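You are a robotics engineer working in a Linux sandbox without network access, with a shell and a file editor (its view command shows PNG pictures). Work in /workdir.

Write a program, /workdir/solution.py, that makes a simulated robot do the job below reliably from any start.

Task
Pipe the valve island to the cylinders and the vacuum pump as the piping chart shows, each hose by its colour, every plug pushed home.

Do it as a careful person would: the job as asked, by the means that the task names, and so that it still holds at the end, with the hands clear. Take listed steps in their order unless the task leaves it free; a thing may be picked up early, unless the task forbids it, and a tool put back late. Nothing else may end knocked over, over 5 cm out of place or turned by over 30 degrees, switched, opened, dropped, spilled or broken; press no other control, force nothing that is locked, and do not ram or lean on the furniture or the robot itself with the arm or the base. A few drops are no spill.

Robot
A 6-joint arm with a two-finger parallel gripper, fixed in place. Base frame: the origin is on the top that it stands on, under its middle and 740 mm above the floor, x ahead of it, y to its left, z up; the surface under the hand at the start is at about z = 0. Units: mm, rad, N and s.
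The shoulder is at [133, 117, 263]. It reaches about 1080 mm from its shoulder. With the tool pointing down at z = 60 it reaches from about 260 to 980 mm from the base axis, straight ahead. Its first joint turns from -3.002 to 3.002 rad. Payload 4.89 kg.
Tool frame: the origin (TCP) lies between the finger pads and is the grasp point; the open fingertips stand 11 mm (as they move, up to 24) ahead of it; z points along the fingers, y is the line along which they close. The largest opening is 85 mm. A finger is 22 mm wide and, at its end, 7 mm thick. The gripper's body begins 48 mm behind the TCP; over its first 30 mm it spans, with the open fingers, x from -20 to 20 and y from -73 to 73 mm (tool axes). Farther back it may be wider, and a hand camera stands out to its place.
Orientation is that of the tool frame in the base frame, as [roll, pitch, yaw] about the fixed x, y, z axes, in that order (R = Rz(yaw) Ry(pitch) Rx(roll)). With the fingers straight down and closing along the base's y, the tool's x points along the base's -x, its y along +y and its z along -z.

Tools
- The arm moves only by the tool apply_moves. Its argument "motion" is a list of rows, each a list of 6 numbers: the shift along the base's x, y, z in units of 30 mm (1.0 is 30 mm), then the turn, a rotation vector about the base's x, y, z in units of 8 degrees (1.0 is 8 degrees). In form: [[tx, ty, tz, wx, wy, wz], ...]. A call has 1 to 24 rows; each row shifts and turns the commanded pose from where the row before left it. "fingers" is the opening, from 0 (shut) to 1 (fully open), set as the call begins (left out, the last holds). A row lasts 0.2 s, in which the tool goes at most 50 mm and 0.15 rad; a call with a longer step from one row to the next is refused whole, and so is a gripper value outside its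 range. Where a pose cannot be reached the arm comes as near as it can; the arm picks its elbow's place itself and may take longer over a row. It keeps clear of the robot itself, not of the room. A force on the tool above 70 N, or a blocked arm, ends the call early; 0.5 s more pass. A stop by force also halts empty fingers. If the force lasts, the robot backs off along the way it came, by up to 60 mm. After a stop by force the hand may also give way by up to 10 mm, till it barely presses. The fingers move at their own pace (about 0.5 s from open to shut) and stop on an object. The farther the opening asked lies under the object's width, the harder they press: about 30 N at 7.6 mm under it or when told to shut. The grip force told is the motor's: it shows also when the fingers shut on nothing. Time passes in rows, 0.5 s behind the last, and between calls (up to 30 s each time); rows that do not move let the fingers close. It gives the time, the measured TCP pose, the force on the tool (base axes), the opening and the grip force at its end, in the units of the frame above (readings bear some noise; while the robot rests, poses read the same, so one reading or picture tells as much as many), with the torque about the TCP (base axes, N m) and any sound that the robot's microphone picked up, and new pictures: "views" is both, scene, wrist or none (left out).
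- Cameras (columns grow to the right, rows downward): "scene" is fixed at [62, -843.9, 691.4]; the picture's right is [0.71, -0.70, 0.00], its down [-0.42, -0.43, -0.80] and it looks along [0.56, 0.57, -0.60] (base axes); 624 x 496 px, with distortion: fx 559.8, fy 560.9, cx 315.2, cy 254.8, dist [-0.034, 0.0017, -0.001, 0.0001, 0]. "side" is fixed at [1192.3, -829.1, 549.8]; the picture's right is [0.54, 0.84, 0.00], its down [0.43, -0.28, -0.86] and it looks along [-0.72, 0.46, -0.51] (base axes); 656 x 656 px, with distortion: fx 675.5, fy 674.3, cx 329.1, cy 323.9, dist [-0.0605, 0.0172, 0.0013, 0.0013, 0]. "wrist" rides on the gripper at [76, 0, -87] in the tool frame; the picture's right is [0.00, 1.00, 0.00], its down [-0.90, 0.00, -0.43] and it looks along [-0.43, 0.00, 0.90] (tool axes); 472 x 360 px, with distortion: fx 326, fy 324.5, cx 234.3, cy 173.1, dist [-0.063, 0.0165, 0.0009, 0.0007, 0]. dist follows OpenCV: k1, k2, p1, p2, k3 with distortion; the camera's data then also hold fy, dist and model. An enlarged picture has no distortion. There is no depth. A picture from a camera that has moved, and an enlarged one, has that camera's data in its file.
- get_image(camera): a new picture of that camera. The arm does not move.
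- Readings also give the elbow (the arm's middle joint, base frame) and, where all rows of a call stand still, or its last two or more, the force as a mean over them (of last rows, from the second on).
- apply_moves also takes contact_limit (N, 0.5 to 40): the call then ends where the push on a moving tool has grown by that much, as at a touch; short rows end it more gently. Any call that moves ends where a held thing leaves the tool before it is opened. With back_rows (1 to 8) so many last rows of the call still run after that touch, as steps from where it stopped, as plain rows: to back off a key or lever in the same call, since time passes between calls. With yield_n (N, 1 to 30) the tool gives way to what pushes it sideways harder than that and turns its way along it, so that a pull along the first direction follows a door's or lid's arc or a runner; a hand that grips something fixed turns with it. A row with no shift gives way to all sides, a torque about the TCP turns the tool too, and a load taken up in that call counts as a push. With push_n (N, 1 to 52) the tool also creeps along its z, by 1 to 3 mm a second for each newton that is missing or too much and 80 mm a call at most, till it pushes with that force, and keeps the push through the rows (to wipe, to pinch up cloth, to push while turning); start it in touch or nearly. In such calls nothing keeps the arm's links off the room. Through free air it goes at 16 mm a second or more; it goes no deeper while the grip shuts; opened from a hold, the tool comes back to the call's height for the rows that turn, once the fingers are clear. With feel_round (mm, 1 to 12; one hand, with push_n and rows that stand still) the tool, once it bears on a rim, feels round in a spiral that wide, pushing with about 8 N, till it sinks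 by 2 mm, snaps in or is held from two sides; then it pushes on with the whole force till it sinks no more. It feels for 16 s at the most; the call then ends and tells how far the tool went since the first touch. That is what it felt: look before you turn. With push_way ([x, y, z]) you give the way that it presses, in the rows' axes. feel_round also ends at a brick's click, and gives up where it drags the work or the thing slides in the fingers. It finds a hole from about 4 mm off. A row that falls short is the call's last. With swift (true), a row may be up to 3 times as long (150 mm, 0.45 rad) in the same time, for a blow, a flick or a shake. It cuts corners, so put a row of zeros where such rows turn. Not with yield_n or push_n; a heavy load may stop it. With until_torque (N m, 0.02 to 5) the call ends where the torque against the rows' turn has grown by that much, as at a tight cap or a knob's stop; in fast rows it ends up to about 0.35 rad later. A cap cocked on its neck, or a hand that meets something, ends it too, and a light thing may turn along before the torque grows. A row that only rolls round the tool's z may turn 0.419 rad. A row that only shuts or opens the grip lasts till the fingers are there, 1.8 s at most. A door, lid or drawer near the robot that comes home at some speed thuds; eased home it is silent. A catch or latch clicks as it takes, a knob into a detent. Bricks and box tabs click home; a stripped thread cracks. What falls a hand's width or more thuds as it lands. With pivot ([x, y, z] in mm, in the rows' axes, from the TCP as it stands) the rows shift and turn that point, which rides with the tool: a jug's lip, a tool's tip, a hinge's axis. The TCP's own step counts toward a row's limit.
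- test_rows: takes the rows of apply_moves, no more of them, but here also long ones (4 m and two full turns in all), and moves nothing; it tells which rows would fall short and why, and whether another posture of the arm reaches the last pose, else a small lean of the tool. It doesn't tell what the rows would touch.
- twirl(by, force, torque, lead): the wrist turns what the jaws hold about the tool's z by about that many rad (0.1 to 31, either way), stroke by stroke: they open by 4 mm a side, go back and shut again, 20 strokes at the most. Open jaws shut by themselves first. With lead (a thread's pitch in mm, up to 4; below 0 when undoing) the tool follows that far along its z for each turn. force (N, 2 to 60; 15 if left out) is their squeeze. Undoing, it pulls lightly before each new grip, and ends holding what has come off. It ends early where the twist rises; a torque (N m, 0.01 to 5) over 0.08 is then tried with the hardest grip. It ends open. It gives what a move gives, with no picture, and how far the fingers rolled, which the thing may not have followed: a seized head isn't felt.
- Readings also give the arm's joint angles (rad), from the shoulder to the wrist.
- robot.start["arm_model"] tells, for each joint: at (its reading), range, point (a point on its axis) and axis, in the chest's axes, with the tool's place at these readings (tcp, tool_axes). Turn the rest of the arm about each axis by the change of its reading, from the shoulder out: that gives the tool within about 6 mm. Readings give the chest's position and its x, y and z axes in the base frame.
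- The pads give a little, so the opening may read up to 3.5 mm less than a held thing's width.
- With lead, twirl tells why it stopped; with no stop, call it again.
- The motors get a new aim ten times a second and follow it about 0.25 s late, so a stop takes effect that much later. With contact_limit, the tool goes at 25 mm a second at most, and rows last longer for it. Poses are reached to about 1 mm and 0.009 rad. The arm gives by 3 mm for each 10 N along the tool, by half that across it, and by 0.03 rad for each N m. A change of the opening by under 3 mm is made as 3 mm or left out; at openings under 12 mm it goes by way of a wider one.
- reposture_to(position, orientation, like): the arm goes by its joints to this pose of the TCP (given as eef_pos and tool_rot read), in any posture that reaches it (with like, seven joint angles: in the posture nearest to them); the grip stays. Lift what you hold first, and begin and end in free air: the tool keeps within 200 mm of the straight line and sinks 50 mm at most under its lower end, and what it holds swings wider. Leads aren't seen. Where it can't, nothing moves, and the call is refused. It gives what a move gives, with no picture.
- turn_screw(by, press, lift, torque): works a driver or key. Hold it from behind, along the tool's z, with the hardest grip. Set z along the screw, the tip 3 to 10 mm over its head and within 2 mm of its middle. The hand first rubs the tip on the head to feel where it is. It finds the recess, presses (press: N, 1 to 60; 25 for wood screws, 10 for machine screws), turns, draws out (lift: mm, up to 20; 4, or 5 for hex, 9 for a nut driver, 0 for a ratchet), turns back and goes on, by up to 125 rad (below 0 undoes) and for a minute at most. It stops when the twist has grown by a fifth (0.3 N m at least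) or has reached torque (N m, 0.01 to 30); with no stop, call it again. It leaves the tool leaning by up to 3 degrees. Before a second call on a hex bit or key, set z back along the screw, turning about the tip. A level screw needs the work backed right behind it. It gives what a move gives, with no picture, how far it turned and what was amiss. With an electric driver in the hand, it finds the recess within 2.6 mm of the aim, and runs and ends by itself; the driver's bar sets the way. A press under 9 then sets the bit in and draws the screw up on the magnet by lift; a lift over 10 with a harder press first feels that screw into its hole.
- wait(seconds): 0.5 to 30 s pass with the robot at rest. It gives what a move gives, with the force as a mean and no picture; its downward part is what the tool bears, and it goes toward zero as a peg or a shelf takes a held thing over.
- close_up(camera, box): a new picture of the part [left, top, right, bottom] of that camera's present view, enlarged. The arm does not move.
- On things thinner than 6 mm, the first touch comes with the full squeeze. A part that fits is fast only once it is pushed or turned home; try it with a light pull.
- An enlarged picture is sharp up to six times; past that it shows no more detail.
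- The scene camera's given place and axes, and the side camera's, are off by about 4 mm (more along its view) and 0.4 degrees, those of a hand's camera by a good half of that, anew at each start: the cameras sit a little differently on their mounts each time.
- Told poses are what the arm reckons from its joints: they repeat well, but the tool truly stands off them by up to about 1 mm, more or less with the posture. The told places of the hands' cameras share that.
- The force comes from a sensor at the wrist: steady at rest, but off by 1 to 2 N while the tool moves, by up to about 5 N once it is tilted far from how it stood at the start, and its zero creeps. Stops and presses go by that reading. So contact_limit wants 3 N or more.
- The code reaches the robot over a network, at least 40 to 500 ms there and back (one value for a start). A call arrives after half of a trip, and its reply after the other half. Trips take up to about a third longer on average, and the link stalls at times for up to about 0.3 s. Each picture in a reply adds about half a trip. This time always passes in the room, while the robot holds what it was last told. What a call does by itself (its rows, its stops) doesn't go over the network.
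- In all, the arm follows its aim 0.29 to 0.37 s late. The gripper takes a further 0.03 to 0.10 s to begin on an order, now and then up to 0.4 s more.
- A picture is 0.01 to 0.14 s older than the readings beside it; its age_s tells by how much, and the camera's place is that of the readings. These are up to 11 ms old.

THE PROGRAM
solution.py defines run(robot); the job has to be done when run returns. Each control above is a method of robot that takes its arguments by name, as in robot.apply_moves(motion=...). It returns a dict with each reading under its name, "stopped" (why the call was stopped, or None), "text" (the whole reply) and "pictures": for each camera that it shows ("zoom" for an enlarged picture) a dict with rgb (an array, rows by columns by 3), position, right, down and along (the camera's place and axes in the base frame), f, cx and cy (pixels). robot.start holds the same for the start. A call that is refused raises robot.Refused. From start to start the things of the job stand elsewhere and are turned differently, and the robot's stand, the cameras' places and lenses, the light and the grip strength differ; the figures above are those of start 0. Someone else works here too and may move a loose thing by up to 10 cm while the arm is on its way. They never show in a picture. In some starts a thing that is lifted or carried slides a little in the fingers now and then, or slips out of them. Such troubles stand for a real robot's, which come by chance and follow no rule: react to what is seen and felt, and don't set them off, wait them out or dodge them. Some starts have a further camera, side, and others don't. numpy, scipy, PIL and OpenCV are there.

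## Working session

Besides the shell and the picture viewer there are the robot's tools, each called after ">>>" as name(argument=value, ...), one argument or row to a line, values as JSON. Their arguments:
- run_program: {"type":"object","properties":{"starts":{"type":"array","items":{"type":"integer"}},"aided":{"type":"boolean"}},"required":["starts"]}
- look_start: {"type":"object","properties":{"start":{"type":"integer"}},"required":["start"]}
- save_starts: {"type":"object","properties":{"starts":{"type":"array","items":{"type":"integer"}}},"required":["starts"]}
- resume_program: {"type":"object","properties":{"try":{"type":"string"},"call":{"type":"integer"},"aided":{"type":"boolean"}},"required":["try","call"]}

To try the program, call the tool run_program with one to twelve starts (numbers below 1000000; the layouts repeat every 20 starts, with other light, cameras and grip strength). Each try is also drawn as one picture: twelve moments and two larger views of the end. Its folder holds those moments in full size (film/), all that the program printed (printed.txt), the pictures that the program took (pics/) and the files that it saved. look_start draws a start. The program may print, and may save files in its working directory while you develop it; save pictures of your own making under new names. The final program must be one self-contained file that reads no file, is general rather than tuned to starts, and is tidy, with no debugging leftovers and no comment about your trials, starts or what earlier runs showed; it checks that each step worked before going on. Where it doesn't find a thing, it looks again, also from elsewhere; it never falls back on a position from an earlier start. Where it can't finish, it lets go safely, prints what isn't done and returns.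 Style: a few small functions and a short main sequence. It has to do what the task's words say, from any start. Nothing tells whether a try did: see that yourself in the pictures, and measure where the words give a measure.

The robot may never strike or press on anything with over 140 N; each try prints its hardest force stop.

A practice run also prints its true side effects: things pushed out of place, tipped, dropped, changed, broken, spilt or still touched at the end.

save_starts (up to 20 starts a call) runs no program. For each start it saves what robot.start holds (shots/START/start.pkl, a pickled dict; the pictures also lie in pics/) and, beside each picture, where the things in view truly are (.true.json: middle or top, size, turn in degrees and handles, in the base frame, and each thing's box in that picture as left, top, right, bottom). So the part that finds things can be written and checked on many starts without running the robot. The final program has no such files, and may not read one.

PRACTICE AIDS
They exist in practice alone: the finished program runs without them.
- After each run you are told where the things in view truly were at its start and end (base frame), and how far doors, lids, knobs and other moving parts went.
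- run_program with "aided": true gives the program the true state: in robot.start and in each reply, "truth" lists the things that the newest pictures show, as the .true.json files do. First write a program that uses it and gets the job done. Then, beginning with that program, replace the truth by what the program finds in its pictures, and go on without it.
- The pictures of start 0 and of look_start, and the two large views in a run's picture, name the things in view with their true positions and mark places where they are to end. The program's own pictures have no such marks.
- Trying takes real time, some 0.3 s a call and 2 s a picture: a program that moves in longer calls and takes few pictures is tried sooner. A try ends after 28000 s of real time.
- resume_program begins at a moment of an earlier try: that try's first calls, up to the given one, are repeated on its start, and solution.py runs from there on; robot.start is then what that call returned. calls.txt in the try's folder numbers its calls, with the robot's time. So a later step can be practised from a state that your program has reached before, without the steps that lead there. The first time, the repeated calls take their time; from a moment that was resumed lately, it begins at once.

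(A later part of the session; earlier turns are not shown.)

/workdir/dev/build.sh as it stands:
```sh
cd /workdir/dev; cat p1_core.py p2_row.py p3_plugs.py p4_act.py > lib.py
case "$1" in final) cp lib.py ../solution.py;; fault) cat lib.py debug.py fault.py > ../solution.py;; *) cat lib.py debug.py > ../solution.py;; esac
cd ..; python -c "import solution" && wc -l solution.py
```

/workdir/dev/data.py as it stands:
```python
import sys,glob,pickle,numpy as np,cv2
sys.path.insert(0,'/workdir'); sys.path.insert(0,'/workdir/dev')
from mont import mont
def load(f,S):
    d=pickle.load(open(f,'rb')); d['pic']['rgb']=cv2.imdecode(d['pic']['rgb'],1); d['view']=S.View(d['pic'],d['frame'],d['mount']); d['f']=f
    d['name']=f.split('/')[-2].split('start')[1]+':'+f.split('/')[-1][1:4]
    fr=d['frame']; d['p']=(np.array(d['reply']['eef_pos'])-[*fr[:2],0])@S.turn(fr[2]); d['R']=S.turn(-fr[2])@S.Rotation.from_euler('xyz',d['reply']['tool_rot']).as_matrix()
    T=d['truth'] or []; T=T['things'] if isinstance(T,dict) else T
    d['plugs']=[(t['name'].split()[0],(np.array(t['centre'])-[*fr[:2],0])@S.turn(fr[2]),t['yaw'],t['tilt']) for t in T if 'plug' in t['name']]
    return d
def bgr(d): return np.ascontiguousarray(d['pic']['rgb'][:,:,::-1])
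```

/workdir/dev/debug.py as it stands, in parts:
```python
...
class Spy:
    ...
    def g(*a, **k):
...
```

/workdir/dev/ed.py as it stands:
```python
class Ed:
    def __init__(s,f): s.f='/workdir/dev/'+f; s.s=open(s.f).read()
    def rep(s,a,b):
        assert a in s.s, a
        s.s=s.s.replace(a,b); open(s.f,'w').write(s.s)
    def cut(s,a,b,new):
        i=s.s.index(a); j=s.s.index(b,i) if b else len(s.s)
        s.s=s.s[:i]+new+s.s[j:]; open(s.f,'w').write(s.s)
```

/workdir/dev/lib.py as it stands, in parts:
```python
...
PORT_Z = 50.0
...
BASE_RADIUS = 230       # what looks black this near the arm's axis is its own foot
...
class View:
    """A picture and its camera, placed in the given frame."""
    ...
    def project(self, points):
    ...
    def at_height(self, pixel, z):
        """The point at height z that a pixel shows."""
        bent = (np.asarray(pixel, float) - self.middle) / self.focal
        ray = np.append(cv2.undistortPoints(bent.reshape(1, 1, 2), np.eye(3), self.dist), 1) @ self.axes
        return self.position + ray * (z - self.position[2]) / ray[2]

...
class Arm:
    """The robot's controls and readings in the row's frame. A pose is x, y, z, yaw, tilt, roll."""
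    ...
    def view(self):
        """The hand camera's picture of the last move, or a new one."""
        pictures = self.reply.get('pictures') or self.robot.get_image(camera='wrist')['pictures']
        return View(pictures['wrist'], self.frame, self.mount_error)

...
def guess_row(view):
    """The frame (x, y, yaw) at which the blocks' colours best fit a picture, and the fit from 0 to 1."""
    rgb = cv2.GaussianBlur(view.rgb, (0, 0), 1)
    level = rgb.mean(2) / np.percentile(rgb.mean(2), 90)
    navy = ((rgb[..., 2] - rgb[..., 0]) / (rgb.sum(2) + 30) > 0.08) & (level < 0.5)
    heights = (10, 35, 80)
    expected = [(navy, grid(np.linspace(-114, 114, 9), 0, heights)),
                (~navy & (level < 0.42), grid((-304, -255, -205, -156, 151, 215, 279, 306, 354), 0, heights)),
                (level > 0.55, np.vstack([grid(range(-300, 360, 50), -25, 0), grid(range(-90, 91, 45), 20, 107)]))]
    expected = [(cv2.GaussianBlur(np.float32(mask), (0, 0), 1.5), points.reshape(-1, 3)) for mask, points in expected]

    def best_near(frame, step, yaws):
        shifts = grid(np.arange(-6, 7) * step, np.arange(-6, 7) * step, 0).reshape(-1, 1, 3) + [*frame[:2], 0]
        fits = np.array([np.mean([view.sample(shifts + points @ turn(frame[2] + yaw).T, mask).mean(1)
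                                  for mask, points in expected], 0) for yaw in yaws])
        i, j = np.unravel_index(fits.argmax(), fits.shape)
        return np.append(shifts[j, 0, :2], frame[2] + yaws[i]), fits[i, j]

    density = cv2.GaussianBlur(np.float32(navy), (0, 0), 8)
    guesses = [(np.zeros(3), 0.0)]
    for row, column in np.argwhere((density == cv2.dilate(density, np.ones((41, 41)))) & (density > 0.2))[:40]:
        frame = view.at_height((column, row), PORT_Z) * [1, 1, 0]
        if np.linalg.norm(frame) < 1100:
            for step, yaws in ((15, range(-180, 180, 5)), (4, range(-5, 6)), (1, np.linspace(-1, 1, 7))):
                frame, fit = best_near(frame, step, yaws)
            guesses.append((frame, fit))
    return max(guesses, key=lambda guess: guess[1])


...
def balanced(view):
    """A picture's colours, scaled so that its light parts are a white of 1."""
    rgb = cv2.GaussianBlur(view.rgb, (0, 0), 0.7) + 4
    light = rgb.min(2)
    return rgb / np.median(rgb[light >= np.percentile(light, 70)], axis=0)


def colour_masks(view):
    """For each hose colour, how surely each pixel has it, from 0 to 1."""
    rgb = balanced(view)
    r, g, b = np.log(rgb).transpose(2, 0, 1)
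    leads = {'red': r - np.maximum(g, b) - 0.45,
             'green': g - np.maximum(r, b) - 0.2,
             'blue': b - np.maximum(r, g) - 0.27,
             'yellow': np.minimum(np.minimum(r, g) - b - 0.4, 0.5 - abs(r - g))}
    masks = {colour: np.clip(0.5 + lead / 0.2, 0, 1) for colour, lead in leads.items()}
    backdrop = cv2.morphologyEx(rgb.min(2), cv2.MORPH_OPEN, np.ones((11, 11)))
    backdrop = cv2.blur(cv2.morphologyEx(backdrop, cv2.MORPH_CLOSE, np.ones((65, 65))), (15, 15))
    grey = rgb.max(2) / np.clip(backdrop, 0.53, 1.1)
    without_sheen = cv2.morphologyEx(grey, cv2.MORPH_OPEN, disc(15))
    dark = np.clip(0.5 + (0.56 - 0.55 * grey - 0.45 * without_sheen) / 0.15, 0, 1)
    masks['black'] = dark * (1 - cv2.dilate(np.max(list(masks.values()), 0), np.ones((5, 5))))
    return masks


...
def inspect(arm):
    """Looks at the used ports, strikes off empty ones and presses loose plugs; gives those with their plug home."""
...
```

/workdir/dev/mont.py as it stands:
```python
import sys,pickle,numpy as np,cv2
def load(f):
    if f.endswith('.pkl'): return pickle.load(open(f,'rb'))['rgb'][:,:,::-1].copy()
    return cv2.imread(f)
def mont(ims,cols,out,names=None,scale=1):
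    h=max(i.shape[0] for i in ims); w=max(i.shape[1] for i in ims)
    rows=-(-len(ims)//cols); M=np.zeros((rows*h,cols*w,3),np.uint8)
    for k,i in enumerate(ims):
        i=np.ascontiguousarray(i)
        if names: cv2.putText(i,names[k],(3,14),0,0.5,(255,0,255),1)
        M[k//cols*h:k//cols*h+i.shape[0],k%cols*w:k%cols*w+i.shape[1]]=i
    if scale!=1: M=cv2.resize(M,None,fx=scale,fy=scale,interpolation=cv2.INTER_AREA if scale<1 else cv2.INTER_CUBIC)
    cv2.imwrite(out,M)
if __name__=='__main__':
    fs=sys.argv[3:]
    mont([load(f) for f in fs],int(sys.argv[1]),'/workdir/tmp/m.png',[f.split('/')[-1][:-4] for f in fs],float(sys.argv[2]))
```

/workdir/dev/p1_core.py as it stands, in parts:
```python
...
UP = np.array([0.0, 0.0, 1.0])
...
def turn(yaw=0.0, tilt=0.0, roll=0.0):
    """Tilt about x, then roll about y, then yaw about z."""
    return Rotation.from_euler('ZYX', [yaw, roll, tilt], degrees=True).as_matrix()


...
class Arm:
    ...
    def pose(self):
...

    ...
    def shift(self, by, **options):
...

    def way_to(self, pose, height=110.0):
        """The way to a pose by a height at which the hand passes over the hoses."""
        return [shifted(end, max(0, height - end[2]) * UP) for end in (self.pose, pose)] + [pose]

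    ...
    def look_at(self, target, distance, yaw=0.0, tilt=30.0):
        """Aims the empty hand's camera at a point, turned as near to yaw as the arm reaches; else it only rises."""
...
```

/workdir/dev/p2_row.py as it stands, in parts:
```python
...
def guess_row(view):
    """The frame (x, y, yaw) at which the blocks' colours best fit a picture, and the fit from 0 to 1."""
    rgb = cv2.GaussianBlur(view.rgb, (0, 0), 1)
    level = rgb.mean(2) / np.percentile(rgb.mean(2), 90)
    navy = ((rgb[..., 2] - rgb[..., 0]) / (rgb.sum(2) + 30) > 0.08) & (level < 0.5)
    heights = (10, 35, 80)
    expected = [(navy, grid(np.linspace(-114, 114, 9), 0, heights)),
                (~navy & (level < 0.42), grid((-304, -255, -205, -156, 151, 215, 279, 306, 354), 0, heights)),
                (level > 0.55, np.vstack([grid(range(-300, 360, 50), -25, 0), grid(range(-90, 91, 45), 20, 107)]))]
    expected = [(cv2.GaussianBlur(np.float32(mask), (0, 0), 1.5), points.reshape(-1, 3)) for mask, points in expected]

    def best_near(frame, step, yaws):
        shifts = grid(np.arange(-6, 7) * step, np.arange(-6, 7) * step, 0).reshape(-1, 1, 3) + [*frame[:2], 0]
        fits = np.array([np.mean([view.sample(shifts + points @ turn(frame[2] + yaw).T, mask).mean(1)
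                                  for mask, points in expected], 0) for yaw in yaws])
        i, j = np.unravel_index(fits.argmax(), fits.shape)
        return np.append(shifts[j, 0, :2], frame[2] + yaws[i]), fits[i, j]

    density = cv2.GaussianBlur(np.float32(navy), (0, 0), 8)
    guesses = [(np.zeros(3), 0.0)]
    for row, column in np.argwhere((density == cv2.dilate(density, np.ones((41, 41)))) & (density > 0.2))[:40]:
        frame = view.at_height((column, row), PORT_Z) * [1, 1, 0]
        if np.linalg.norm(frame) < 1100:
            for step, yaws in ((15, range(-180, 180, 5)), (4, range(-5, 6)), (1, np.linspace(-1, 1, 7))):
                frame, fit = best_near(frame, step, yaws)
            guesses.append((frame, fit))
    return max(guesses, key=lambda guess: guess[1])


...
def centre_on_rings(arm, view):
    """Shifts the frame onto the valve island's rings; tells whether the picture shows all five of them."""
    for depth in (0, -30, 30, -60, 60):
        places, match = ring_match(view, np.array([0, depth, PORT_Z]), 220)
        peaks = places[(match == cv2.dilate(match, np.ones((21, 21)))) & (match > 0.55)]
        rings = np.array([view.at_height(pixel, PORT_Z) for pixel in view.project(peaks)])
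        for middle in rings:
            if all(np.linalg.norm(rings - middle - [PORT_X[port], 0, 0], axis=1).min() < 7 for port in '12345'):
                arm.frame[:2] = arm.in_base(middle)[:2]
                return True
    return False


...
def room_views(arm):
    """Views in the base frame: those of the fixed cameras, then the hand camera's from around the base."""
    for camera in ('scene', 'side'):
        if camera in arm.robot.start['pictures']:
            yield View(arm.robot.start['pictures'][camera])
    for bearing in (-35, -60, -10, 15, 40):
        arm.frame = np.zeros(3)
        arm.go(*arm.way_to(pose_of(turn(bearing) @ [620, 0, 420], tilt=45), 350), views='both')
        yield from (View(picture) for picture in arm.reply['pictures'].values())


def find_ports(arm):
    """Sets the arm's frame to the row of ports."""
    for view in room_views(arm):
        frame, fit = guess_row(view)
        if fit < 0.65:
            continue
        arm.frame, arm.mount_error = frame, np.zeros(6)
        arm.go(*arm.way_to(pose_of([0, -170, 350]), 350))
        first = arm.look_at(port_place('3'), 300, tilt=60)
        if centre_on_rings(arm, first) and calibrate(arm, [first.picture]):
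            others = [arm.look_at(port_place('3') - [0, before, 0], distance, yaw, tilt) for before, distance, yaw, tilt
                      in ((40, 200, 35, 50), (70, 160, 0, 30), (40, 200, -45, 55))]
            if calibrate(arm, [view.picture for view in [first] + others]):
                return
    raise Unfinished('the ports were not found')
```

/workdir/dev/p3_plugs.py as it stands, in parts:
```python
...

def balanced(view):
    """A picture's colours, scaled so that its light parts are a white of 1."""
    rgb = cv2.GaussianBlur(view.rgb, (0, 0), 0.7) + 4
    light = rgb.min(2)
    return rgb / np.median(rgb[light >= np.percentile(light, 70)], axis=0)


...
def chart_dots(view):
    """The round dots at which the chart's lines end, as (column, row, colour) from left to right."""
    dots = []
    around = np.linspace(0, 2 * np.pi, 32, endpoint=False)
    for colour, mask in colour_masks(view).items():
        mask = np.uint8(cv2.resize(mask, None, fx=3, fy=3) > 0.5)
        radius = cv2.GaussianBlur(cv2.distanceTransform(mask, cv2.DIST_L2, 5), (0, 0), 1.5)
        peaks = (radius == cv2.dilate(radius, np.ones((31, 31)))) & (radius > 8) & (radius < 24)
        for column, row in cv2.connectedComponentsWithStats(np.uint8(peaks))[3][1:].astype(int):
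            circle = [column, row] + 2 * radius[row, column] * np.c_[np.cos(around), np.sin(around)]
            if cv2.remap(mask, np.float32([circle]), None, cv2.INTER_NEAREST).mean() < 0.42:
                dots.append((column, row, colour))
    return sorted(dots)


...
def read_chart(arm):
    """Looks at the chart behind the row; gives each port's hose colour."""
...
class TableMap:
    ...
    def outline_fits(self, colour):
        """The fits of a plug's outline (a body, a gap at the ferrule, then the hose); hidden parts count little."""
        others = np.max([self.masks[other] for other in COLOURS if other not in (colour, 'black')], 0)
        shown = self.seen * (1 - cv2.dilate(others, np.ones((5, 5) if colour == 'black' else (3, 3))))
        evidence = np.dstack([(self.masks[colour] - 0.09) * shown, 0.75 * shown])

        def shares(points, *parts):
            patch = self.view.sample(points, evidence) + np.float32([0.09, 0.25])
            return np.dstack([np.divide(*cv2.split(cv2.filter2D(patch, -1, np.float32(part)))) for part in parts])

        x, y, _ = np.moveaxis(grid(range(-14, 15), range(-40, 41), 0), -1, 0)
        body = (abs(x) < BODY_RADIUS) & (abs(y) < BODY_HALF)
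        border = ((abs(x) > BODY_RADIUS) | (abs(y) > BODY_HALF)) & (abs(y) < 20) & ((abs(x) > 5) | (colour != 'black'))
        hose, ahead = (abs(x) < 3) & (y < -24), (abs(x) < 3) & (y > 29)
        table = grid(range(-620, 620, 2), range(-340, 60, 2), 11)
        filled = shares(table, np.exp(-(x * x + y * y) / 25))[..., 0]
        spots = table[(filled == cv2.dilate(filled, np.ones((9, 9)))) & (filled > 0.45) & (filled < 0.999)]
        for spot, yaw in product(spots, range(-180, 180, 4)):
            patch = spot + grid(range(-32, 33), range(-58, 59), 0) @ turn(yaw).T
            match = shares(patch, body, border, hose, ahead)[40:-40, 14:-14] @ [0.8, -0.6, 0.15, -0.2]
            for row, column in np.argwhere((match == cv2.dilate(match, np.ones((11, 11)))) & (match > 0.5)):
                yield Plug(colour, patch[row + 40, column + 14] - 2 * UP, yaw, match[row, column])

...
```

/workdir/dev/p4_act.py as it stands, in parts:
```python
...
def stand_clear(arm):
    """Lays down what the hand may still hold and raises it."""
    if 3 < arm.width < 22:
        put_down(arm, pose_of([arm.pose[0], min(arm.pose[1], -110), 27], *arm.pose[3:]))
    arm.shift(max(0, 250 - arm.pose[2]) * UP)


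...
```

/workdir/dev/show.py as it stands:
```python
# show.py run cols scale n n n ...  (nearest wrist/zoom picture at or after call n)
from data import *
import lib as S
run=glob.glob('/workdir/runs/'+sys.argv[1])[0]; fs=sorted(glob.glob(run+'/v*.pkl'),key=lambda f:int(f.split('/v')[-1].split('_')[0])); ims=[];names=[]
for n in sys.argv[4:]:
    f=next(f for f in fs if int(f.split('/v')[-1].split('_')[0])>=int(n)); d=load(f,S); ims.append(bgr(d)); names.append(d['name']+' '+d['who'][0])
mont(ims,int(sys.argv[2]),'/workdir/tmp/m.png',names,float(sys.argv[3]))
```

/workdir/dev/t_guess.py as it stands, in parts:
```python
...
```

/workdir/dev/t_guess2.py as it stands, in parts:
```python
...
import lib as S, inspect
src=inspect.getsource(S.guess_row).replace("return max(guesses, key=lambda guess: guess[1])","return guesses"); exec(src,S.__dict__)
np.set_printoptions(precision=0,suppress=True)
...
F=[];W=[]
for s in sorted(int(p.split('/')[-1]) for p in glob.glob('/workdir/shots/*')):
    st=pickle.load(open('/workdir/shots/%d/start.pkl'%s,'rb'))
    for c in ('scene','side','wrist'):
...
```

View /workdir/tmp/m.png

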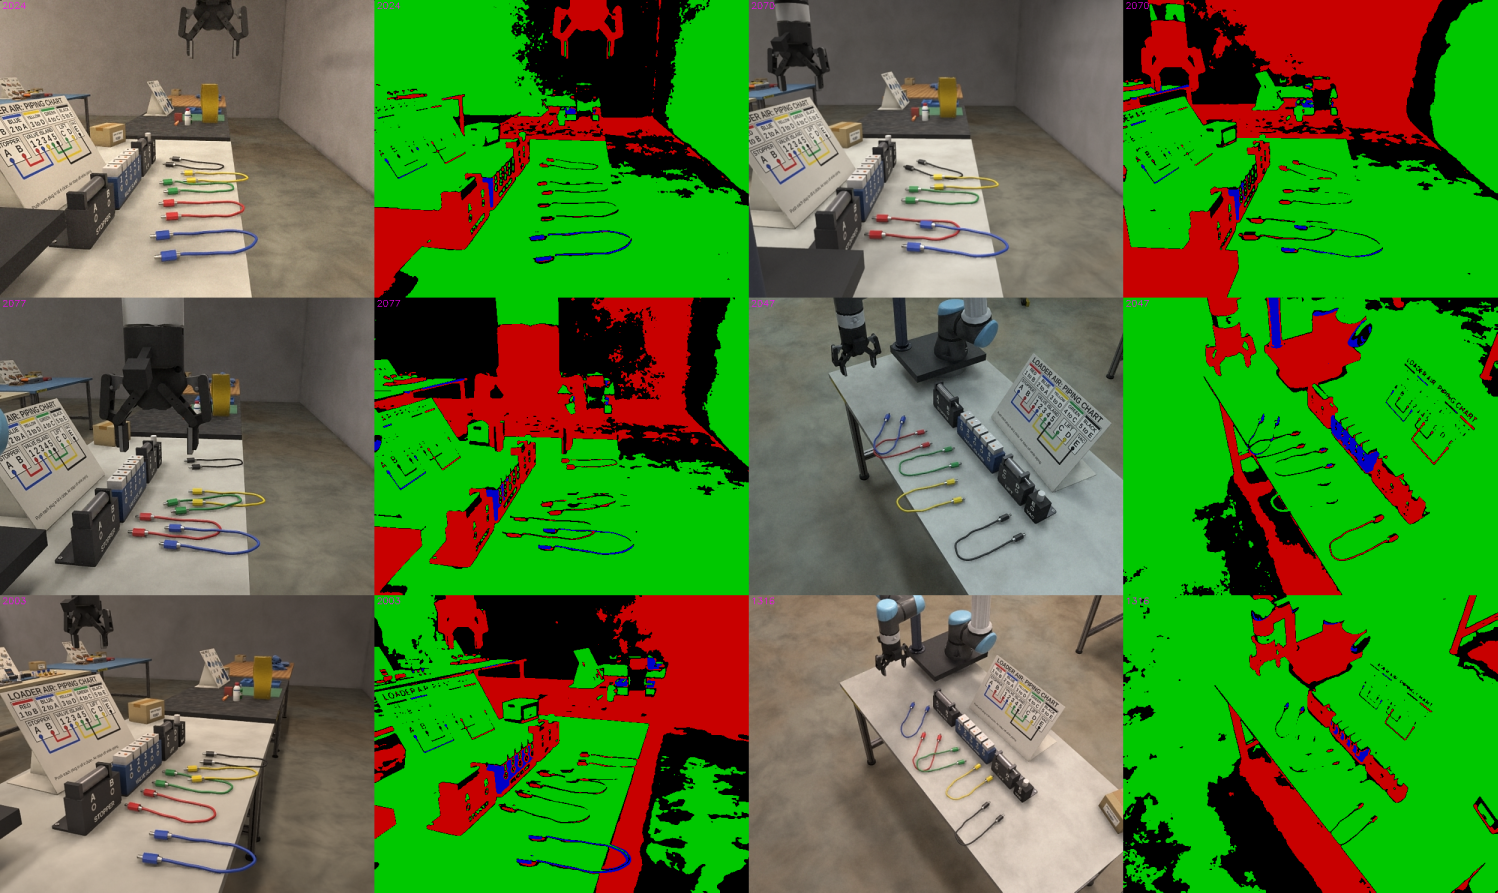

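```bash
cd /workdir/dev; cat > t_guess3.py <<'E'
from data import *
import lib as S, inspect
src0=inspect.getsource(S.guess_row).replace("return max(guesses, key=lambda guess: guess[1])","return guesses")
L={0:(550,-190),1:(550,-190),2:(450,-290),3:(550,-290),4:(500,-240),5:(500,-240),6:(400,-290),7:(550,-190),8:(550,-190),9:(600,-240),10:(550,-140),11:(500,-190),12:(500,-240),13:(550,-190),14:(550,-290),15:(550,-140),16:(550,-290),17:(500,-290),18:(500,-190),19:(600,-290)}
ST={s:pickle.load(open('/workdir/shots/%d/start.pkl'%s,'rb')) for s in sorted(int(p.split('/')[-1]) for p in glob.glob('/workdir/shots/*'))}
np.set_printoptions(precision=2,suppress=True,linewidth=200)
for th in sys.argv[1:]:
    src=src0.replace("rgb = cv2.GaussianBlur(view.rgb, (0, 0), 1)","rgb = balanced(view)").replace("(rgb.sum(2) + 30) > 0.08","(rgb.sum(2) + 0.1) > %s"%th)
    exec(src,S.__dict__); F=[]
    for s,st in ST.items():
        for c in ('scene','side'):
            G=S.guess_row(S.View(st['pictures'][c]))
            far=lambda f: abs(f[:2]-L[s%20]).max()>80 or abs(f[2])>6
            b=max([(fit,list(f)) for f,fit in G if far(f) and 300<np.hypot(*f[:2])<950],default=(0,0)); g=max([(fit,list(f-[*L[s%20],0])) for f,fit in G if not far(f)],default=(0,[99,99,9]))
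            F.append((b[0],g[0],g[0]-b[0],*np.abs(g[1])))
    print(th); print(np.percentile(F,[0,2,10,50,90,98,100],axis=0).T,flush=True)
E
(python t_guess3.py 0.04 0.05 > ../tmp/a.txt &  python t_guess3.py 0.06 0.075 > ../tmp/b.txt; wait); cat ../tmp/a.txt ../tmp/b.txt
```

```text
0.04
[[ 0.    0.    0.    0.47  0.61  0.68  0.69]
 [ 0.    0.84  0.9   0.93  0.95  0.96  0.97]
 [-0.54  0.23  0.29  0.45  0.94  0.95  0.97]
 [ 0.12  0.41  1.16  6.23 16.52 34.01 99.  ]
 [ 0.07  0.29  0.72  3.93 11.43 19.83 99.  ]
 [ 0.    0.    0.    0.33  0.67  1.07  9.  ]]
0.05
[[ 0.    0.    0.    0.47  0.61  0.68  0.73]
 [ 0.78  0.85  0.89  0.93  0.95  0.96  0.96]
 [ 0.18  0.23  0.31  0.45  0.93  0.95  0.96]
 [ 0.    0.34  1.3   6.29 15.   28.1  36.12]
 [ 0.    0.23  0.69  4.04 11.24 16.35 27.4 ]
 [ 0.    0.    0.    0.33  0.67  1.    1.33]]
0.06
[[ 0.    0.    0.    0.47  0.61  0.66  0.7 ]
 [ 0.77  0.84  0.87  0.91  0.94  0.95  0.95]
 [ 0.13  0.23  0.3   0.44  0.92  0.94  0.95]
 [ 0.    0.37  1.29  6.16 14.58 25.67 48.71]
 [ 0.    0.18  0.66  4.04 11.09 16.35 27.4 ]
 [ 0.    0.    0.    0.33  0.67  1.    1.33]]
0.075
[[ 0.    0.    0.    0.47  0.58  0.65  0.69]
 [ 0.76  0.83  0.86  0.89  0.93  0.94  0.95]
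 [ 0.2   0.25  0.3   0.42  0.9   0.93  0.94]
 [ 0.    0.31  1.19  6.28 15.57 26.23 38.3 ]
 [ 0.    0.21  0.59  4.31 11.42 16.14 27.4 ]
 [ 0.    0.    0.    0.33  0.67  1.    1.33]]
```

```bash
cd /workdir/dev; python - <<'E'
from ed import Ed
e=Ed('p2_row.py')
e.rep("rgb = cv2.GaussianBlur(view.rgb, (0, 0), 1)","rgb = balanced(view)")
e.rep("(rgb.sum(2) + 30) > 0.08","(rgb.sum(2) + 0.1) > 0.07")
e.rep('''    for row, column in np.argwhere((density == cv2.dilate(density, np.ones((41, 41)))) & (density > 0.2))[:40]:
        frame = view.at_height((column, row), PORT_Z) * [1, 1, 0]
        if np.linalg.norm(frame) < 1100:''','''    for pixel in middles(peaks(density, 41, 0.2)):
        frame = view.at_height(pixel, PORT_Z) * [1, 1, 0]
        if BASE_RADIUS + 100 < np.linalg.norm(frame) < 1000:''')
e.rep('''        peaks = places[(match == cv2.dilate(match, np.ones((21, 21)))) & (match > 0.55)]
        rings = np.array([view.at_height(pixel, PORT_Z) for pixel in view.project(peaks)])''','''        rings = np.array([view.at_height(pixel, PORT_Z) for pixel in view.project(places[peaks(match, 21, 0.55)])])''')
e.rep("fit < 0.65","fit < 0.7")
e=Ed('p3_plugs.py')
e.rep('''def balanced(view):''','''def peaks(image, size, least):
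    """A mask of an image's local maxima that exceed a least value."""
    return (image == cv2.dilate(image, np.ones((size, size)))) & (image > least)


def middles(mask):
    """The middle pixel of each patch in a mask."""
    return cv2.connectedComponentsWithStats(np.uint8(mask))[3][1:].astype(int)


def balanced(view):''')
e.rep('''        peaks = (radius == cv2.dilate(radius, np.ones((31, 31)))) & (radius > 8) & (radius < 24)
        for column, row in cv2.connectedComponentsWithStats(np.uint8(peaks))[3][1:].astype(int):''','''        for column, row in middles(peaks(radius, 31, 8) & (radius < 24)):''')
e.rep("table[(filled == cv2.dilate(filled, np.ones((9, 9)))) & (filled > 0.45) & (filled < 0.999)]","table[peaks(filled, 9, 0.45) & (filled < 0.999)]")
e.rep("np.argwhere((match == cv2.dilate(match, np.ones((11, 11)))) & (match > 0.5))","np.argwhere(peaks(match, 11, 0.5))")
E
cp fault.py fault2.py
cat > fault.py <<'E'

_room_views = room_views
def room_views(arm):
    for v in _room_views(arm):
        if v.rgb.shape[1] == 472: yield v
def run(robot):
    arm = Arm(Spy(robot))
    try:
        find_ports(arm); print(arm.frame); print(read_chart(arm))
    except Unfinished as e: print(e)
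E
sh build.sh fault; python t_guess.py 0
```

```text
963 solution.py
2008 scene [-38. -10.   0.] 0.90
2015 side [ 31. -22.  -0.] 0.92
2018 scene [-34. -10.   1.] 0.87
2020 side [10. 27.  0.] 0.90
2025 side [31. -7. -0.] 0.85
2070 scene [28. 10. -0.] 0.77
240 0 [[ 0.03  0.    0.    0.77]
 [ 0.75  0.34  0.    0.85]
 [ 6.36  4.19  0.33  0.9 ]
 [22.43 13.91  0.67  0.94]
 [38.3  27.4   1.33  0.95]]
```

>>> run_program(
  starts=[101,2006,2010,2019],
  aided=true,
)

```text
start 101: the program ran to its end; ended at 27 s after 12 calls; force stops 0; side effects: none; picture: runs/020_start101/film.png
truly, at the start (base frame, mm): blue air hose middle [189.0, -409.0, 4.0]; blue hose plug middle [212.0, -289.0, 9.0], turned -30.0 degrees; blue hose plug middle [281.0, -329.0, 9.0], turned -30.0 degrees; red air hose middle [343.0, -362.0, 4.0]; red hose plug middle [311.0, -244.0, 9.0], turned -4.0 degrees; red hose plug middle [391.0, -249.0, 9.0], turned -4.0 degrees; green air hose middle [516.0, -389.0, 4.0]; green hose plug middle [521.0, -267.0, 9.0], turned -21.0 degrees; green hose plug middle [596.0, -296.0, 9.0], turned -21.0 degrees; yellow air hose middle [731.0, -398.0, 4.0]; yellow hose plug middle [682.0, -286.0, 9.0], turned 5.0 degrees; yellow hose plug middle [762.0, -279.0, 9.0], turned 5.0 degrees; black air hose middle [856.0, -373.0, 4.0]; black hose plug middle [821.0, -256.0, 9.0], turned -2.0 degrees; black hose plug middle [901.0, -259.0, 9.0], turned -2.0 degrees; piping chart middle [509.0, 56.0, 133.0], turned -4.0 degrees
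truly, at the end (base frame, mm): blue air hose middle [189.0, -409.0, 4.0]; blue hose plug middle [212.0, -289.0, 9.0], turned -30.0 degrees; blue hose plug middle [281.0, -329.0, 9.0], turned -30.0 degrees; red air hose middle [343.0, -362.0, 4.0]; red hose plug middle [311.0, -244.0, 9.0], turned -4.0 degrees; red hose plug middle [391.0, -249.0, 9.0], turned -4.0 degrees; green air hose middle [516.0, -389.0, 4.0]; green hose plug middle [521.0, -267.0, 9.0], turned -21.0 degrees; green hose plug middle [596.0, -296.0, 9.0], turned -21.0 degrees; yellow air hose middle [731.0, -398.0, 4.0]; yellow hose plug middle [682.0, -286.0, 9.0], turned 5.0 degrees; yellow hose plug middle [762.0, -279.0, 9.0], turned 5.0 degrees; black air hose middle [856.0, -373.0, 4.0]; black hose plug middle [821.0, -256.0, 9.0], turned -2.0 degrees; black hose plug middle [901.0, -259.0, 9.0], turned -2.0 degrees; piping chart middle [509.0, 56.0, 133.0], turned -4.0 degrees
[ 551.3 -190.     0.1]
{'A': 'blue', 'B': 'red', '1': 'red', '2': 'blue', '3': 'yellow', '4': 'green', '5': 'black', 'C': 'green', 'D': 'yellow', 'E': 'black'}

start 2006: the program ran to its end; ended at 25 s after 13 calls; force stops 0; side effects: none; picture: runs/020_start2006/film.png
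truly, at the start (base frame, mm): blue air hose middle [-3.0, -490.0, 4.0]; blue hose plug middle [28.0, -371.0, 9.0], turned -34.0 degrees; blue hose plug middle [95.0, -416.0, 9.0], turned -34.0 degrees; red air hose middle [322.0, -533.0, 4.0]; red hose plug middle [245.0, -438.0, 9.0], turned 20.0 degrees; red hose plug middle [320.0, -411.0, 9.0], turned 20.0 degrees; green air hose middle [383.0, -459.0, 4.0]; green hose plug middle [334.0, -338.0, 9.0], turned -12.0 degrees; green hose plug middle [412.0, -354.0, 9.0], turned -12.0 degrees; yellow air hose middle [541.0, -493.0, 4.0]; yellow hose plug middle [539.0, -371.0, 9.0], turned -18.0 degrees; yellow hose plug middle [615.0, -396.0, 9.0], turned -18.0 degrees; black air hose middle [741.0, -475.0, 4.0]; black hose plug middle [684.0, -367.0, 9.0], turned 9.0 degrees; black hose plug middle [763.0, -354.0, 9.0], turned 9.0 degrees
truly, at the end (base frame, mm): blue air hose middle [-3.0, -490.0, 4.0]; blue hose plug middle [28.0, -371.0, 9.0], turned -34.0 degrees; blue hose plug middle [95.0, -416.0, 9.0], turned -34.0 degrees; red air hose middle [322.0, -533.0, 4.0]; red hose plug middle [245.0, -438.0, 9.0], turned 20.0 degrees; red hose plug middle [320.0, -411.0, 9.0], turned 20.0 degrees; green air hose middle [383.0, -459.0, 4.0]; green hose plug middle [334.0, -338.0, 9.0], turned -12.0 degrees; green hose plug middle [412.0, -354.0, 9.0], turned -12.0 degrees; yellow air hose middle [541.0, -493.0, 4.0]; yellow hose plug middle [539.0, -371.0, 9.0], turned -18.0 degrees; yellow hose plug middle [615.0, -396.0, 9.0], turned -18.0 degrees; black air hose middle [741.0, -475.0, 4.0]; black hose plug middle [684.0, -367.0, 9.0], turned 9.0 degrees; black hose plug middle [763.0, -354.0, 9.0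], turned 9.0 degrees; piping chart middle [520.0, -40.0, 133.0], turned 3.0 degrees
[ 398.5 -290.2   -0.1]
{'A': 'blue', 'B': 'red', '1': 'red', '2': 'blue', '3': 'yellow', '4': 'green', '5': 'black', 'C': 'green', 'D': 'yellow', 'E': 'black'}

start 2010: the program ran to its end; ended at 23 s after 12 calls; force stops 0; side effects: none; picture: runs/020_start2010/film.png
truly, at the start (base frame, mm): blue air hose middle [341.0, -399.0, 6.0]; blue hose plug middle [311.0, -275.0, 9.0], turned -4.0 degrees; blue hose plug middle [408.0, -295.0, 10.0], turned -13.0 degrees; red air hose middle [399.0, -297.0, 4.0]; red hose plug middle [357.0, -183.0, 9.0], turned 1.0 degrees; red hose plug middle [436.0, -181.0, 9.0], turned 2.0 degrees; green air hose middle [587.0, -354.0, 4.0]; green hose plug middle [547.0, -238.0, 9.0], turned 0.0 degrees; green hose plug middle [627.0, -238.0, 9.0], turned 0.0 degrees; yellow air hose middle [704.0, -425.0, 4.0]; yellow hose plug middle [649.0, -313.0, 10.0], turned 9.0 degrees; yellow hose plug middle [735.0, -306.0, 10.0], turned 4.0 degrees; black air hose middle [800.0, -317.0, 4.0]; black hose plug middle [828.0, -199.0, 9.0], turned -32.0 degrees; black hose plug middle [897.0, -239.0, 9.0], turned -33.0 degrees
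truly, at the end (base frame, mm): blue air hose middle [341.0, -399.0, 6.0]; blue hose plug middle [311.0, -275.0, 9.0], turned -4.0 degrees; blue hose plug middle [408.0, -295.0, 10.0], turned -13.0 degrees; red air hose middle [399.0, -297.0, 4.0]; red hose plug middle [357.0, -183.0, 9.0], turned 1.0 degrees; red hose plug middle [436.0, -181.0, 9.0], turned 2.0 degrees; green air hose middle [587.0, -354.0, 4.0]; green hose plug middle [547.0, -238.0, 9.0], turned 0.0 degrees; green hose plug middle [627.0, -238.0, 9.0], turned 0.0 degrees; yellow air hose middle [704.0, -425.0, 4.0]; yellow hose plug middle [649.0, -313.0, 10.0], turned 9.0 degrees; yellow hose plug middle [735.0, -306.0, 10.0], turned 4.0 degrees; black air hose middle [800.0, -317.0, 4.0]; black hose plug middle [828.0, -199.0, 9.0], turned -32.0 degrees; black hose plug middle [897.0, -239.0, 9.0], turned -33.0 degrees; piping chart middle [602.0, 99.0, 133.0], turned -4.0 degrees
[ 549.9 -139.8   -0. ]
{'A': 'blue', 'B': 'red', '1': 'red', '2': 'blue', '3': 'yellow', '4': 'green', '5': 'black', 'C': 'green', 'D': 'yellow', 'E': 'black'}

start 2019: the program ran to its end; ended at 19 s after 5 calls; force stops 0; side effects: none; picture: runs/020_start2019/film.png
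truly, at the start (base frame, mm): blue air hose middle [276.0, -469.0, 4.0]; blue hose plug middle [248.0, -350.0, 9.0], turned -6.0 degrees; blue hose plug middle [328.0, -358.0, 9.0], turned -6.0 degrees; red air hose middle [451.0, -499.0, 4.0]; red hose plug middle [380.0, -399.0, 9.0], turned 16.0 degrees; red hose plug middle [457.0, -376.0, 9.0], turned 16.0 degrees; green air hose middle [610.0, -497.0, 6.0]; green hose plug middle [558.0, -383.0, 9.0], turned 7.0 degrees; green hose plug middle [641.0, -381.0, 9.0], turned 6.0 degrees; yellow air hose middle [695.0, -525.0, 6.0]; yellow hose plug middle [703.0, -408.0, 10.0], turned -25.0 degrees; yellow hose plug middle [778.0, -429.0, 10.0], turned -24.0 degrees; black air hose middle [918.0, -489.0, 4.0]; black hose plug middle [926.0, -367.0, 9.0], turned -23.0 degrees; black hose plug middle [1000.0, -398.0, 9.0], turned -23.0 degrees
truly, at the end (base frame, mm): blue air hose middle [276.0, -469.0, 4.0]; blue hose plug middle [248.0, -350.0, 9.0], turned -6.0 degrees; blue hose plug middle [328.0, -358.0, 9.0], turned -6.0 degrees; red air hose middle [451.0, -499.0, 4.0]; red hose plug middle [380.0, -399.0, 9.0], turned 16.0 degrees; red hose plug middle [457.0, -376.0, 9.0], turned 16.0 degrees; green air hose middle [610.0, -497.0, 6.0]; green hose plug middle [558.0, -383.0, 9.0], turned 7.0 degrees; green hose plug middle [641.0, -381.0, 9.0], turned 6.0 degrees; yellow air hose middle [695.0, -525.0, 6.0]; yellow hose plug middle [703.0, -408.0, 10.0], turned -25.0 degrees; yellow hose plug middle [778.0, -429.0, 10.0], turned -24.0 degrees; black air hose middle [918.0, -489.0, 4.0]; black hose plug middle [926.0, -367.0, 9.0], turned -23.0 degrees; black hose plug middle [1000.0, -398.0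, 9.0], turned -23.0 degrees
the ports were not found
```

```bash
cd /workdir; grep guess_row runs/020_*/log.txt; python dev/show.py 020_start2019 3 0.8 1 2 3
```

```text
runs/020_start101/log.txt:guess_row (.) -> ([ 546.9 -189.2   -0.3] 0.87)
runs/020_start2006/log.txt:guess_row (.) -> ([ 398.1 -283.    -1. ] 0.69)
runs/020_start2006/log.txt:guess_row (.) -> ([ 394.2 -288.1    0. ] 0.85)
runs/020_start2010/log.txt:guess_row (.) -> ([ 552.9 -128.5    0. ] 0.84)
runs/020_start2019/log.txt:guess_row (.) -> ([ 542.1 -280.1   -0.7] 0.63)
runs/020_start2019/log.txt:guess_row (.) -> ([ 591.4 -288.3    0.3] 0.61)
runs/020_start2019/log.txt:guess_row (.) -> ([0. 0. 0.] 0.00)
runs/020_start2019/log.txt:guess_row (.) -> ([0. 0. 0.] 0.00)
runs/020_start2019/log.txt:guess_row (.) -> ([0. 0. 0.] 0.00)
```

View /workdir/tmp/m.png

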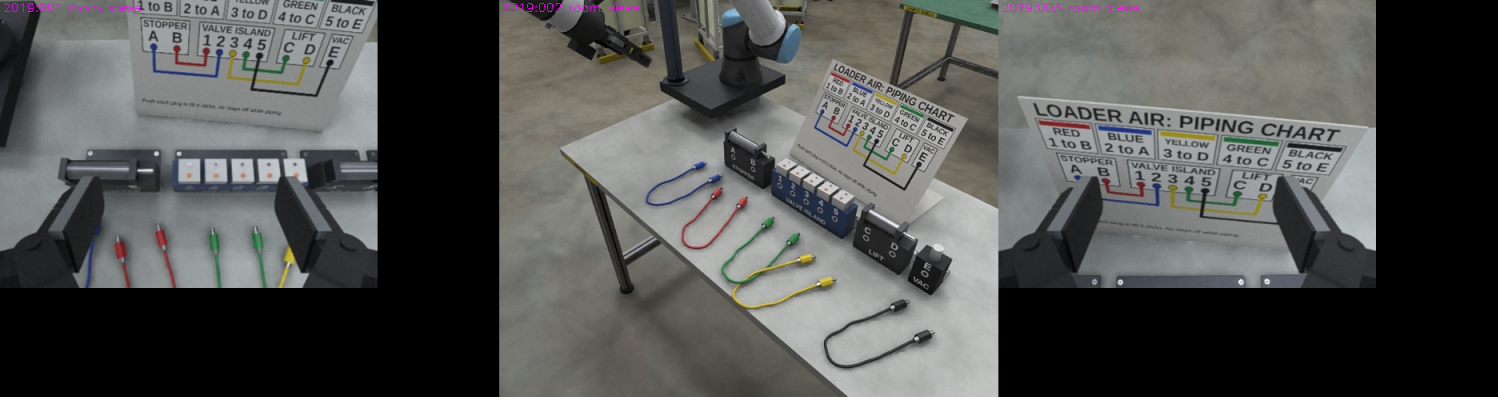

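```bash
cd /workdir/dev; python - <<'E'
from ed import Ed
e=Ed('p2_row.py')
e.cut("    for bearing in (-35,","def find_ports",'''    for bearing in (-22, -42, 0, 25):
        arm.rise_to(350)
        arm.frame, arm.mount_error = np.zeros(3), np.zeros(6)
        yield arm.look_at(turn(bearing) @ [590, 0, 0], 600, yaw=-20, tilt=62)
        yield View(arm.robot.get_image(camera='scene')['pictures']['scene'])


''')
e=Ed('p1_core.py')
e.rep('''    def way_to(self''','''    def rise_to(self, height):
        self.shift(max(0, height - self.pose[2]) * UP)

    def way_to(self''')
e=Ed('p4_act.py')
e.rep("arm.shift(max(0, 250 - arm.pose[2]) * UP)","arm.rise_to(250)")
E
sh build.sh fault
```

```text
967 solution.py
```

>>> run_program(
  starts=[2006,2010,2019],
  aided=true,
)

```text
start 2006: the program ran to its end; ended at 26 s after 15 calls; force stops 0; side effects: none; picture: runs/021_start2006/film.png
truly, at the start (base frame, mm): blue air hose middle [-3.0, -490.0, 4.0]; blue hose plug middle [28.0, -371.0, 9.0], turned -34.0 degrees; blue hose plug middle [95.0, -416.0, 9.0], turned -34.0 degrees; red air hose middle [322.0, -533.0, 4.0]; red hose plug middle [245.0, -438.0, 9.0], turned 20.0 degrees; red hose plug middle [320.0, -411.0, 9.0], turned 20.0 degrees; green air hose middle [383.0, -459.0, 4.0]; green hose plug middle [334.0, -338.0, 9.0], turned -12.0 degrees; green hose plug middle [412.0, -354.0, 9.0], turned -12.0 degrees; yellow air hose middle [541.0, -493.0, 4.0]; yellow hose plug middle [539.0, -371.0, 9.0], turned -18.0 degrees; yellow hose plug middle [615.0, -396.0, 9.0], turned -18.0 degrees; black air hose middle [741.0, -475.0, 4.0]; black hose plug middle [684.0, -367.0, 9.0], turned 9.0 degrees; black hose plug middle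 [763.0, -354.0, 9.0], turned 9.0 degrees
truly, at the end (base frame, mm): blue air hose middle [-3.0, -490.0, 4.0]; blue hose plug middle [28.0, -371.0, 9.0], turned -34.0 degrees; blue hose plug middle [95.0, -416.0, 9.0], turned -34.0 degrees; red air hose middle [322.0, -533.0, 4.0]; red hose plug middle [245.0, -438.0, 9.0], turned 20.0 degrees; red hose plug middle [320.0, -411.0, 9.0], turned 20.0 degrees; green air hose middle [383.0, -459.0, 4.0]; green hose plug middle [334.0, -338.0, 9.0], turned -12.0 degrees; green hose plug middle [412.0, -354.0, 9.0], turned -12.0 degrees; yellow air hose middle [541.0, -493.0, 4.0]; yellow hose plug middle [539.0, -371.0, 9.0], turned -18.0 degrees; yellow hose plug middle [615.0, -396.0, 9.0], turned -18.0 degrees; black air hose middle [741.0, -475.0, 4.0]; black hose plug middle [684.0, -367.0, 9.0], turned 9.0 degrees; black hose plug middle [763.0, -354.0, 9.0], turned 9.0 degrees; piping chart middle [520.0, -40.0, 133.0], turned 3.0 degrees
[ 398.4 -290.3   -0.1]
{'A': 'blue', 'B': 'red', '1': 'red', '2': 'blue', '3': 'yellow', '4': 'green', '5': 'black', 'C': 'green', 'D': 'yellow', 'E': 'black'}

start 2010: the program ran to its end; ended at 27 s after 15 calls; force stops 0; side effects: none; picture: runs/021_start2010/film.png
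truly, at the start (base frame, mm): blue air hose middle [341.0, -399.0, 6.0]; blue hose plug middle [311.0, -275.0, 9.0], turned -4.0 degrees; blue hose plug middle [408.0, -295.0, 10.0], turned -13.0 degrees; red air hose middle [399.0, -297.0, 4.0]; red hose plug middle [357.0, -183.0, 9.0], turned 1.0 degrees; red hose plug middle [436.0, -181.0, 9.0], turned 2.0 degrees; green air hose middle [587.0, -354.0, 4.0]; green hose plug middle [547.0, -238.0, 9.0], turned 0.0 degrees; green hose plug middle [627.0, -238.0, 9.0], turned 0.0 degrees; yellow air hose middle [704.0, -425.0, 4.0]; yellow hose plug middle [649.0, -313.0, 10.0], turned 9.0 degrees; yellow hose plug middle [735.0, -306.0, 10.0], turned 4.0 degrees; black air hose middle [800.0, -317.0, 4.0]; black hose plug middle [828.0, -199.0, 9.0], turned -32.0 degrees; black hose plug middle [897.0, -239.0, 9.0], turned -33.0 degrees
truly, at the end (base frame, mm): blue air hose middle [341.0, -399.0, 6.0]; blue hose plug middle [311.0, -275.0, 9.0], turned -4.0 degrees; blue hose plug middle [408.0, -295.0, 10.0], turned -13.0 degrees; red air hose middle [399.0, -297.0, 4.0]; red hose plug middle [357.0, -183.0, 9.0], turned 1.0 degrees; red hose plug middle [436.0, -181.0, 9.0], turned 2.0 degrees; green air hose middle [587.0, -354.0, 4.0]; green hose plug middle [547.0, -238.0, 9.0], turned 0.0 degrees; green hose plug middle [627.0, -238.0, 9.0], turned 0.0 degrees; yellow air hose middle [704.0, -425.0, 4.0]; yellow hose plug middle [649.0, -313.0, 10.0], turned 9.0 degrees; yellow hose plug middle [735.0, -306.0, 10.0], turned 4.0 degrees; black air hose middle [800.0, -317.0, 4.0]; black hose plug middle [828.0, -199.0, 9.0], turned -32.0 degrees; black hose plug middle [897.0, -239.0, 9.0], turned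 -33.0 degrees; piping chart middle [602.0, 99.0, 133.0], turned -4.0 degrees
[ 549.8 -139.6   -0.3]
{'A': 'blue', 'B': 'red', '1': 'red', '2': 'blue', '3': 'yellow', '4': 'green', '5': 'black', 'C': 'green', 'D': 'yellow', 'E': 'black'}

start 2019: the program ran to its end; ended at 26 s after 15 calls; force stops 0; side effects: none; picture: runs/021_start2019/film.png
truly, at the start (base frame, mm): blue air hose middle [276.0, -469.0, 4.0]; blue hose plug middle [248.0, -350.0, 9.0], turned -6.0 degrees; blue hose plug middle [328.0, -358.0, 9.0], turned -6.0 degrees; red air hose middle [451.0, -499.0, 4.0]; red hose plug middle [380.0, -399.0, 9.0], turned 16.0 degrees; red hose plug middle [457.0, -376.0, 9.0], turned 16.0 degrees; green air hose middle [610.0, -497.0, 6.0]; green hose plug middle [558.0, -383.0, 9.0], turned 7.0 degrees; green hose plug middle [641.0, -381.0, 9.0], turned 6.0 degrees; yellow air hose middle [695.0, -525.0, 6.0]; yellow hose plug middle [703.0, -408.0, 10.0], turned -25.0 degrees; yellow hose plug middle [778.0, -429.0, 10.0], turned -24.0 degrees; black air hose middle [918.0, -489.0, 4.0]; black hose plug middle [926.0, -367.0, 9.0], turned -23.0 degrees; black hose plug middle [1000.0, -398.0, 9.0], turned -23.0 degrees
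truly, at the end (base frame, mm): blue air hose middle [276.0, -469.0, 4.0]; blue hose plug middle [248.0, -350.0, 9.0], turned -6.0 degrees; blue hose plug middle [328.0, -358.0, 9.0], turned -6.0 degrees; red air hose middle [451.0, -499.0, 4.0]; red hose plug middle [380.0, -399.0, 9.0], turned 16.0 degrees; red hose plug middle [457.0, -376.0, 9.0], turned 16.0 degrees; green air hose middle [610.0, -497.0, 6.0]; green hose plug middle [558.0, -383.0, 9.0], turned 7.0 degrees; green hose plug middle [641.0, -381.0, 9.0], turned 6.0 degrees; yellow air hose middle [695.0, -525.0, 6.0]; yellow hose plug middle [703.0, -408.0, 10.0], turned -25.0 degrees; yellow hose plug middle [778.0, -429.0, 10.0], turned -24.0 degrees; black air hose middle [918.0, -489.0, 4.0]; black hose plug middle [926.0, -367.0, 9.0], turned -23.0 degrees; black hose plug middle [1000.0, -398.0, 9.0], turned -23.0 degrees; piping chart middle [609.0, -40.0, 133.0], turned -6.0 degrees
[ 599.  -290.9    0.2]
{'A': 'blue', 'B': 'red', '1': 'red', '2': 'blue', '3': 'yellow', '4': 'green', '5': 'black', 'C': 'green', 'D': 'yellow', 'E': 'black'}
```

```bash
cd /workdir; d=$(ls runs | tail -1 | cut -c1-3); head -4 runs/${d}_*/log.txt
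```

```text
==> runs/021_start2006/log.txt <==
  #1 room_views/rise_to 1.2 [  50.7 -622.   352.    89.9    0.     0. ] F [0.0, 0.2, 0.0] w 85.3   
  #3 room_views/look_at 6.8 [ 438.4 -518.9  372.   -20.2   62.     0.2] F [0.3, -0.4, 2.6] w 85.3   
  #4 room_views/look_at 7.7 [ 438.2 -519.   371.9  -20.2   62.     0.2] F [0.3, -0.4, 2.6] w 85.3   
guess_row (.) -> ([ 390.3 -286.1   -1. ] 0.73)

==> runs/021_start2010/log.txt <==
  #1 room_views/rise_to 1.2 [ 282.8 -359.5  387.4   90.1   -0.     0.1] F [0.0, -0.3, 0.1] w 85.2   
  #3 room_views/look_at 7.0 [ 439.1 -518.1  374.5  -20.1   61.9    0.1] F [0.3, 1.0, 0.0] w 85.2   
  #4 room_views/look_at 7.9 [ 439.1 -518.   374.5  -20.    61.9    0.1] F [0.2, 1.3, 0.0] w 85.2   
guess_row (.) -> ([ 550.7 -137.3    0.7] 0.90)

==> runs/021_start2019/log.txt <==
  #1 room_views/rise_to 1.1 [ 375.  -490.8  380.4   89.9    0.     0. ] F [0.2, 0.3, 0.1] w 85.2   
  #3 room_views/look_at 6.8 [ 439.4 -517.4  373.6  -20.3   62.     0.1] F [-1.5, -1.5, -1.2] w 85.2   
  #4 room_views/look_at 7.8 [ 439.4 -517.4  373.6  -20.3   62.     0.1] F [-1.9, -1.2, -1.5] w 85.2   
guess_row (.) -> ([ 598.3 -287.3    0.3] 0.87)
```

```bash
cd /workdir/dev; cp fault.py fault3.py; cp fault2.py fault.py; awk 'length>120 {print FILENAME": "FNR": "$0}' p1_core.py p2_row.py p3_plugs.py p4_act.py; python -m pyflakes lib.py 2>&1 | head
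```

```text
p1_core.py: 170:         twists = [Rotation.from_matrix(turn(*b[3:]) @ turn(*a[3:]).T).as_rotvec(degrees=True) for a, b in zip(way, way[1:])]
p1_core.py: 174:         return all(map(self.reaches, poses[-2:])) and 'short' not in self.robot.test_rows(motion=self.rows(poses, 300, 45))['text']
p3_plugs.py: 72:             line = [colour for x, y, colour in dots if x0 <= x <= x1 and abs(y0 + (y1 - y0) * (x - x0) / (x1 - x0) - y) < 9]
p3_plugs.py: 163:             feelers = np.array([grid((-2, 0, 2), range(-15, -2, 2), 0).reshape(-1, 3) @ turn(yaw + bend).T for bend in bends])
p3_plugs.py: 174:         own = self.outline(map(self.view.project, own + [plug.middle + grid((-12, 12), (-25, 27), (-5, 9)) @ turn(plug.yaw).T]))
p3_plugs.py: 179:         return lying, hanging, np.max([cv2.morphologyEx(mask, cv2.MORPH_OPEN, disc(size)) for mask in masks.values()], 0)
p3_plugs.py: 203:     along += [around(flanks, y, 4) for y in np.linspace(18, 25, 6)] + [around(flanks, y, 7.75 + y / 8) for y in (-19, -21)]
p3_plugs.py: 219:     coarse, fine = ((blur, cv2.GaussianBlur(np.sqrt(view.rgb), (0, 0), blur / pixel)) for blur in np.maximum([0.3, 0.18], 0.7 * pixel))
p3_plugs.py: 225:         sides = [view.sample(places + (points + side * normals) @ turned.transpose(0, 2, 1), image) for side in (-blur, blur)]
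p3_plugs.py: 230:     lengthways = np.array(list(product([0], np.arange(-12, 8, 0.4), np.linspace(-1, 1, 9) * reach, [0], np.linspace(-3, 3, 13) * reach, [0])))
p4_act.py: 80:         if table.area(bodies, *at, reach, (-20, 12)) + table.area(hanging, *at, reach - 2, (-30, 12), HANGING_Z) < tolerance:
p4_act.py: 81:             tilts, clearance = ((15, 30), 4.5) if table.area(lying, *at, reach, (-16, 8), 4) > 20 else ((30, 20, 10), 1.5)
p4_act.py: 95:             crowd = table.area(lying, place, yaw, 17, (-16, 12), 4) + table.area(hanging, place + side, yaw, 19, (-20, 12), HANGING_Z)
p4_act.py: 137:         crowd = sum(table.area(lying, place, yaw, across, along) + table.area(hanging, place, yaw, across + 12, along, HANGING_Z)
p4_act.py: 141:     return sorted(grid(plug.middle[0] + np.arange(-120, 121, 10), range(-160, -69, 10), plug.middle[2]).reshape(-1, 3), key=cost)
p4_act.py: 150:     near_x = np.mean([PORT_X[port]] + [PORT_X[used] for used, colour in arm.used_ports.items() if colour == plug.colour])
p4_act.py: 154:     end = next((end for end in ends if hand_is_clear(end, 16, arm.used_ports) and arm.can_go(grip, shifted(end, 80 * UP), end)), None)
python3.13: No module named pyflakes
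```

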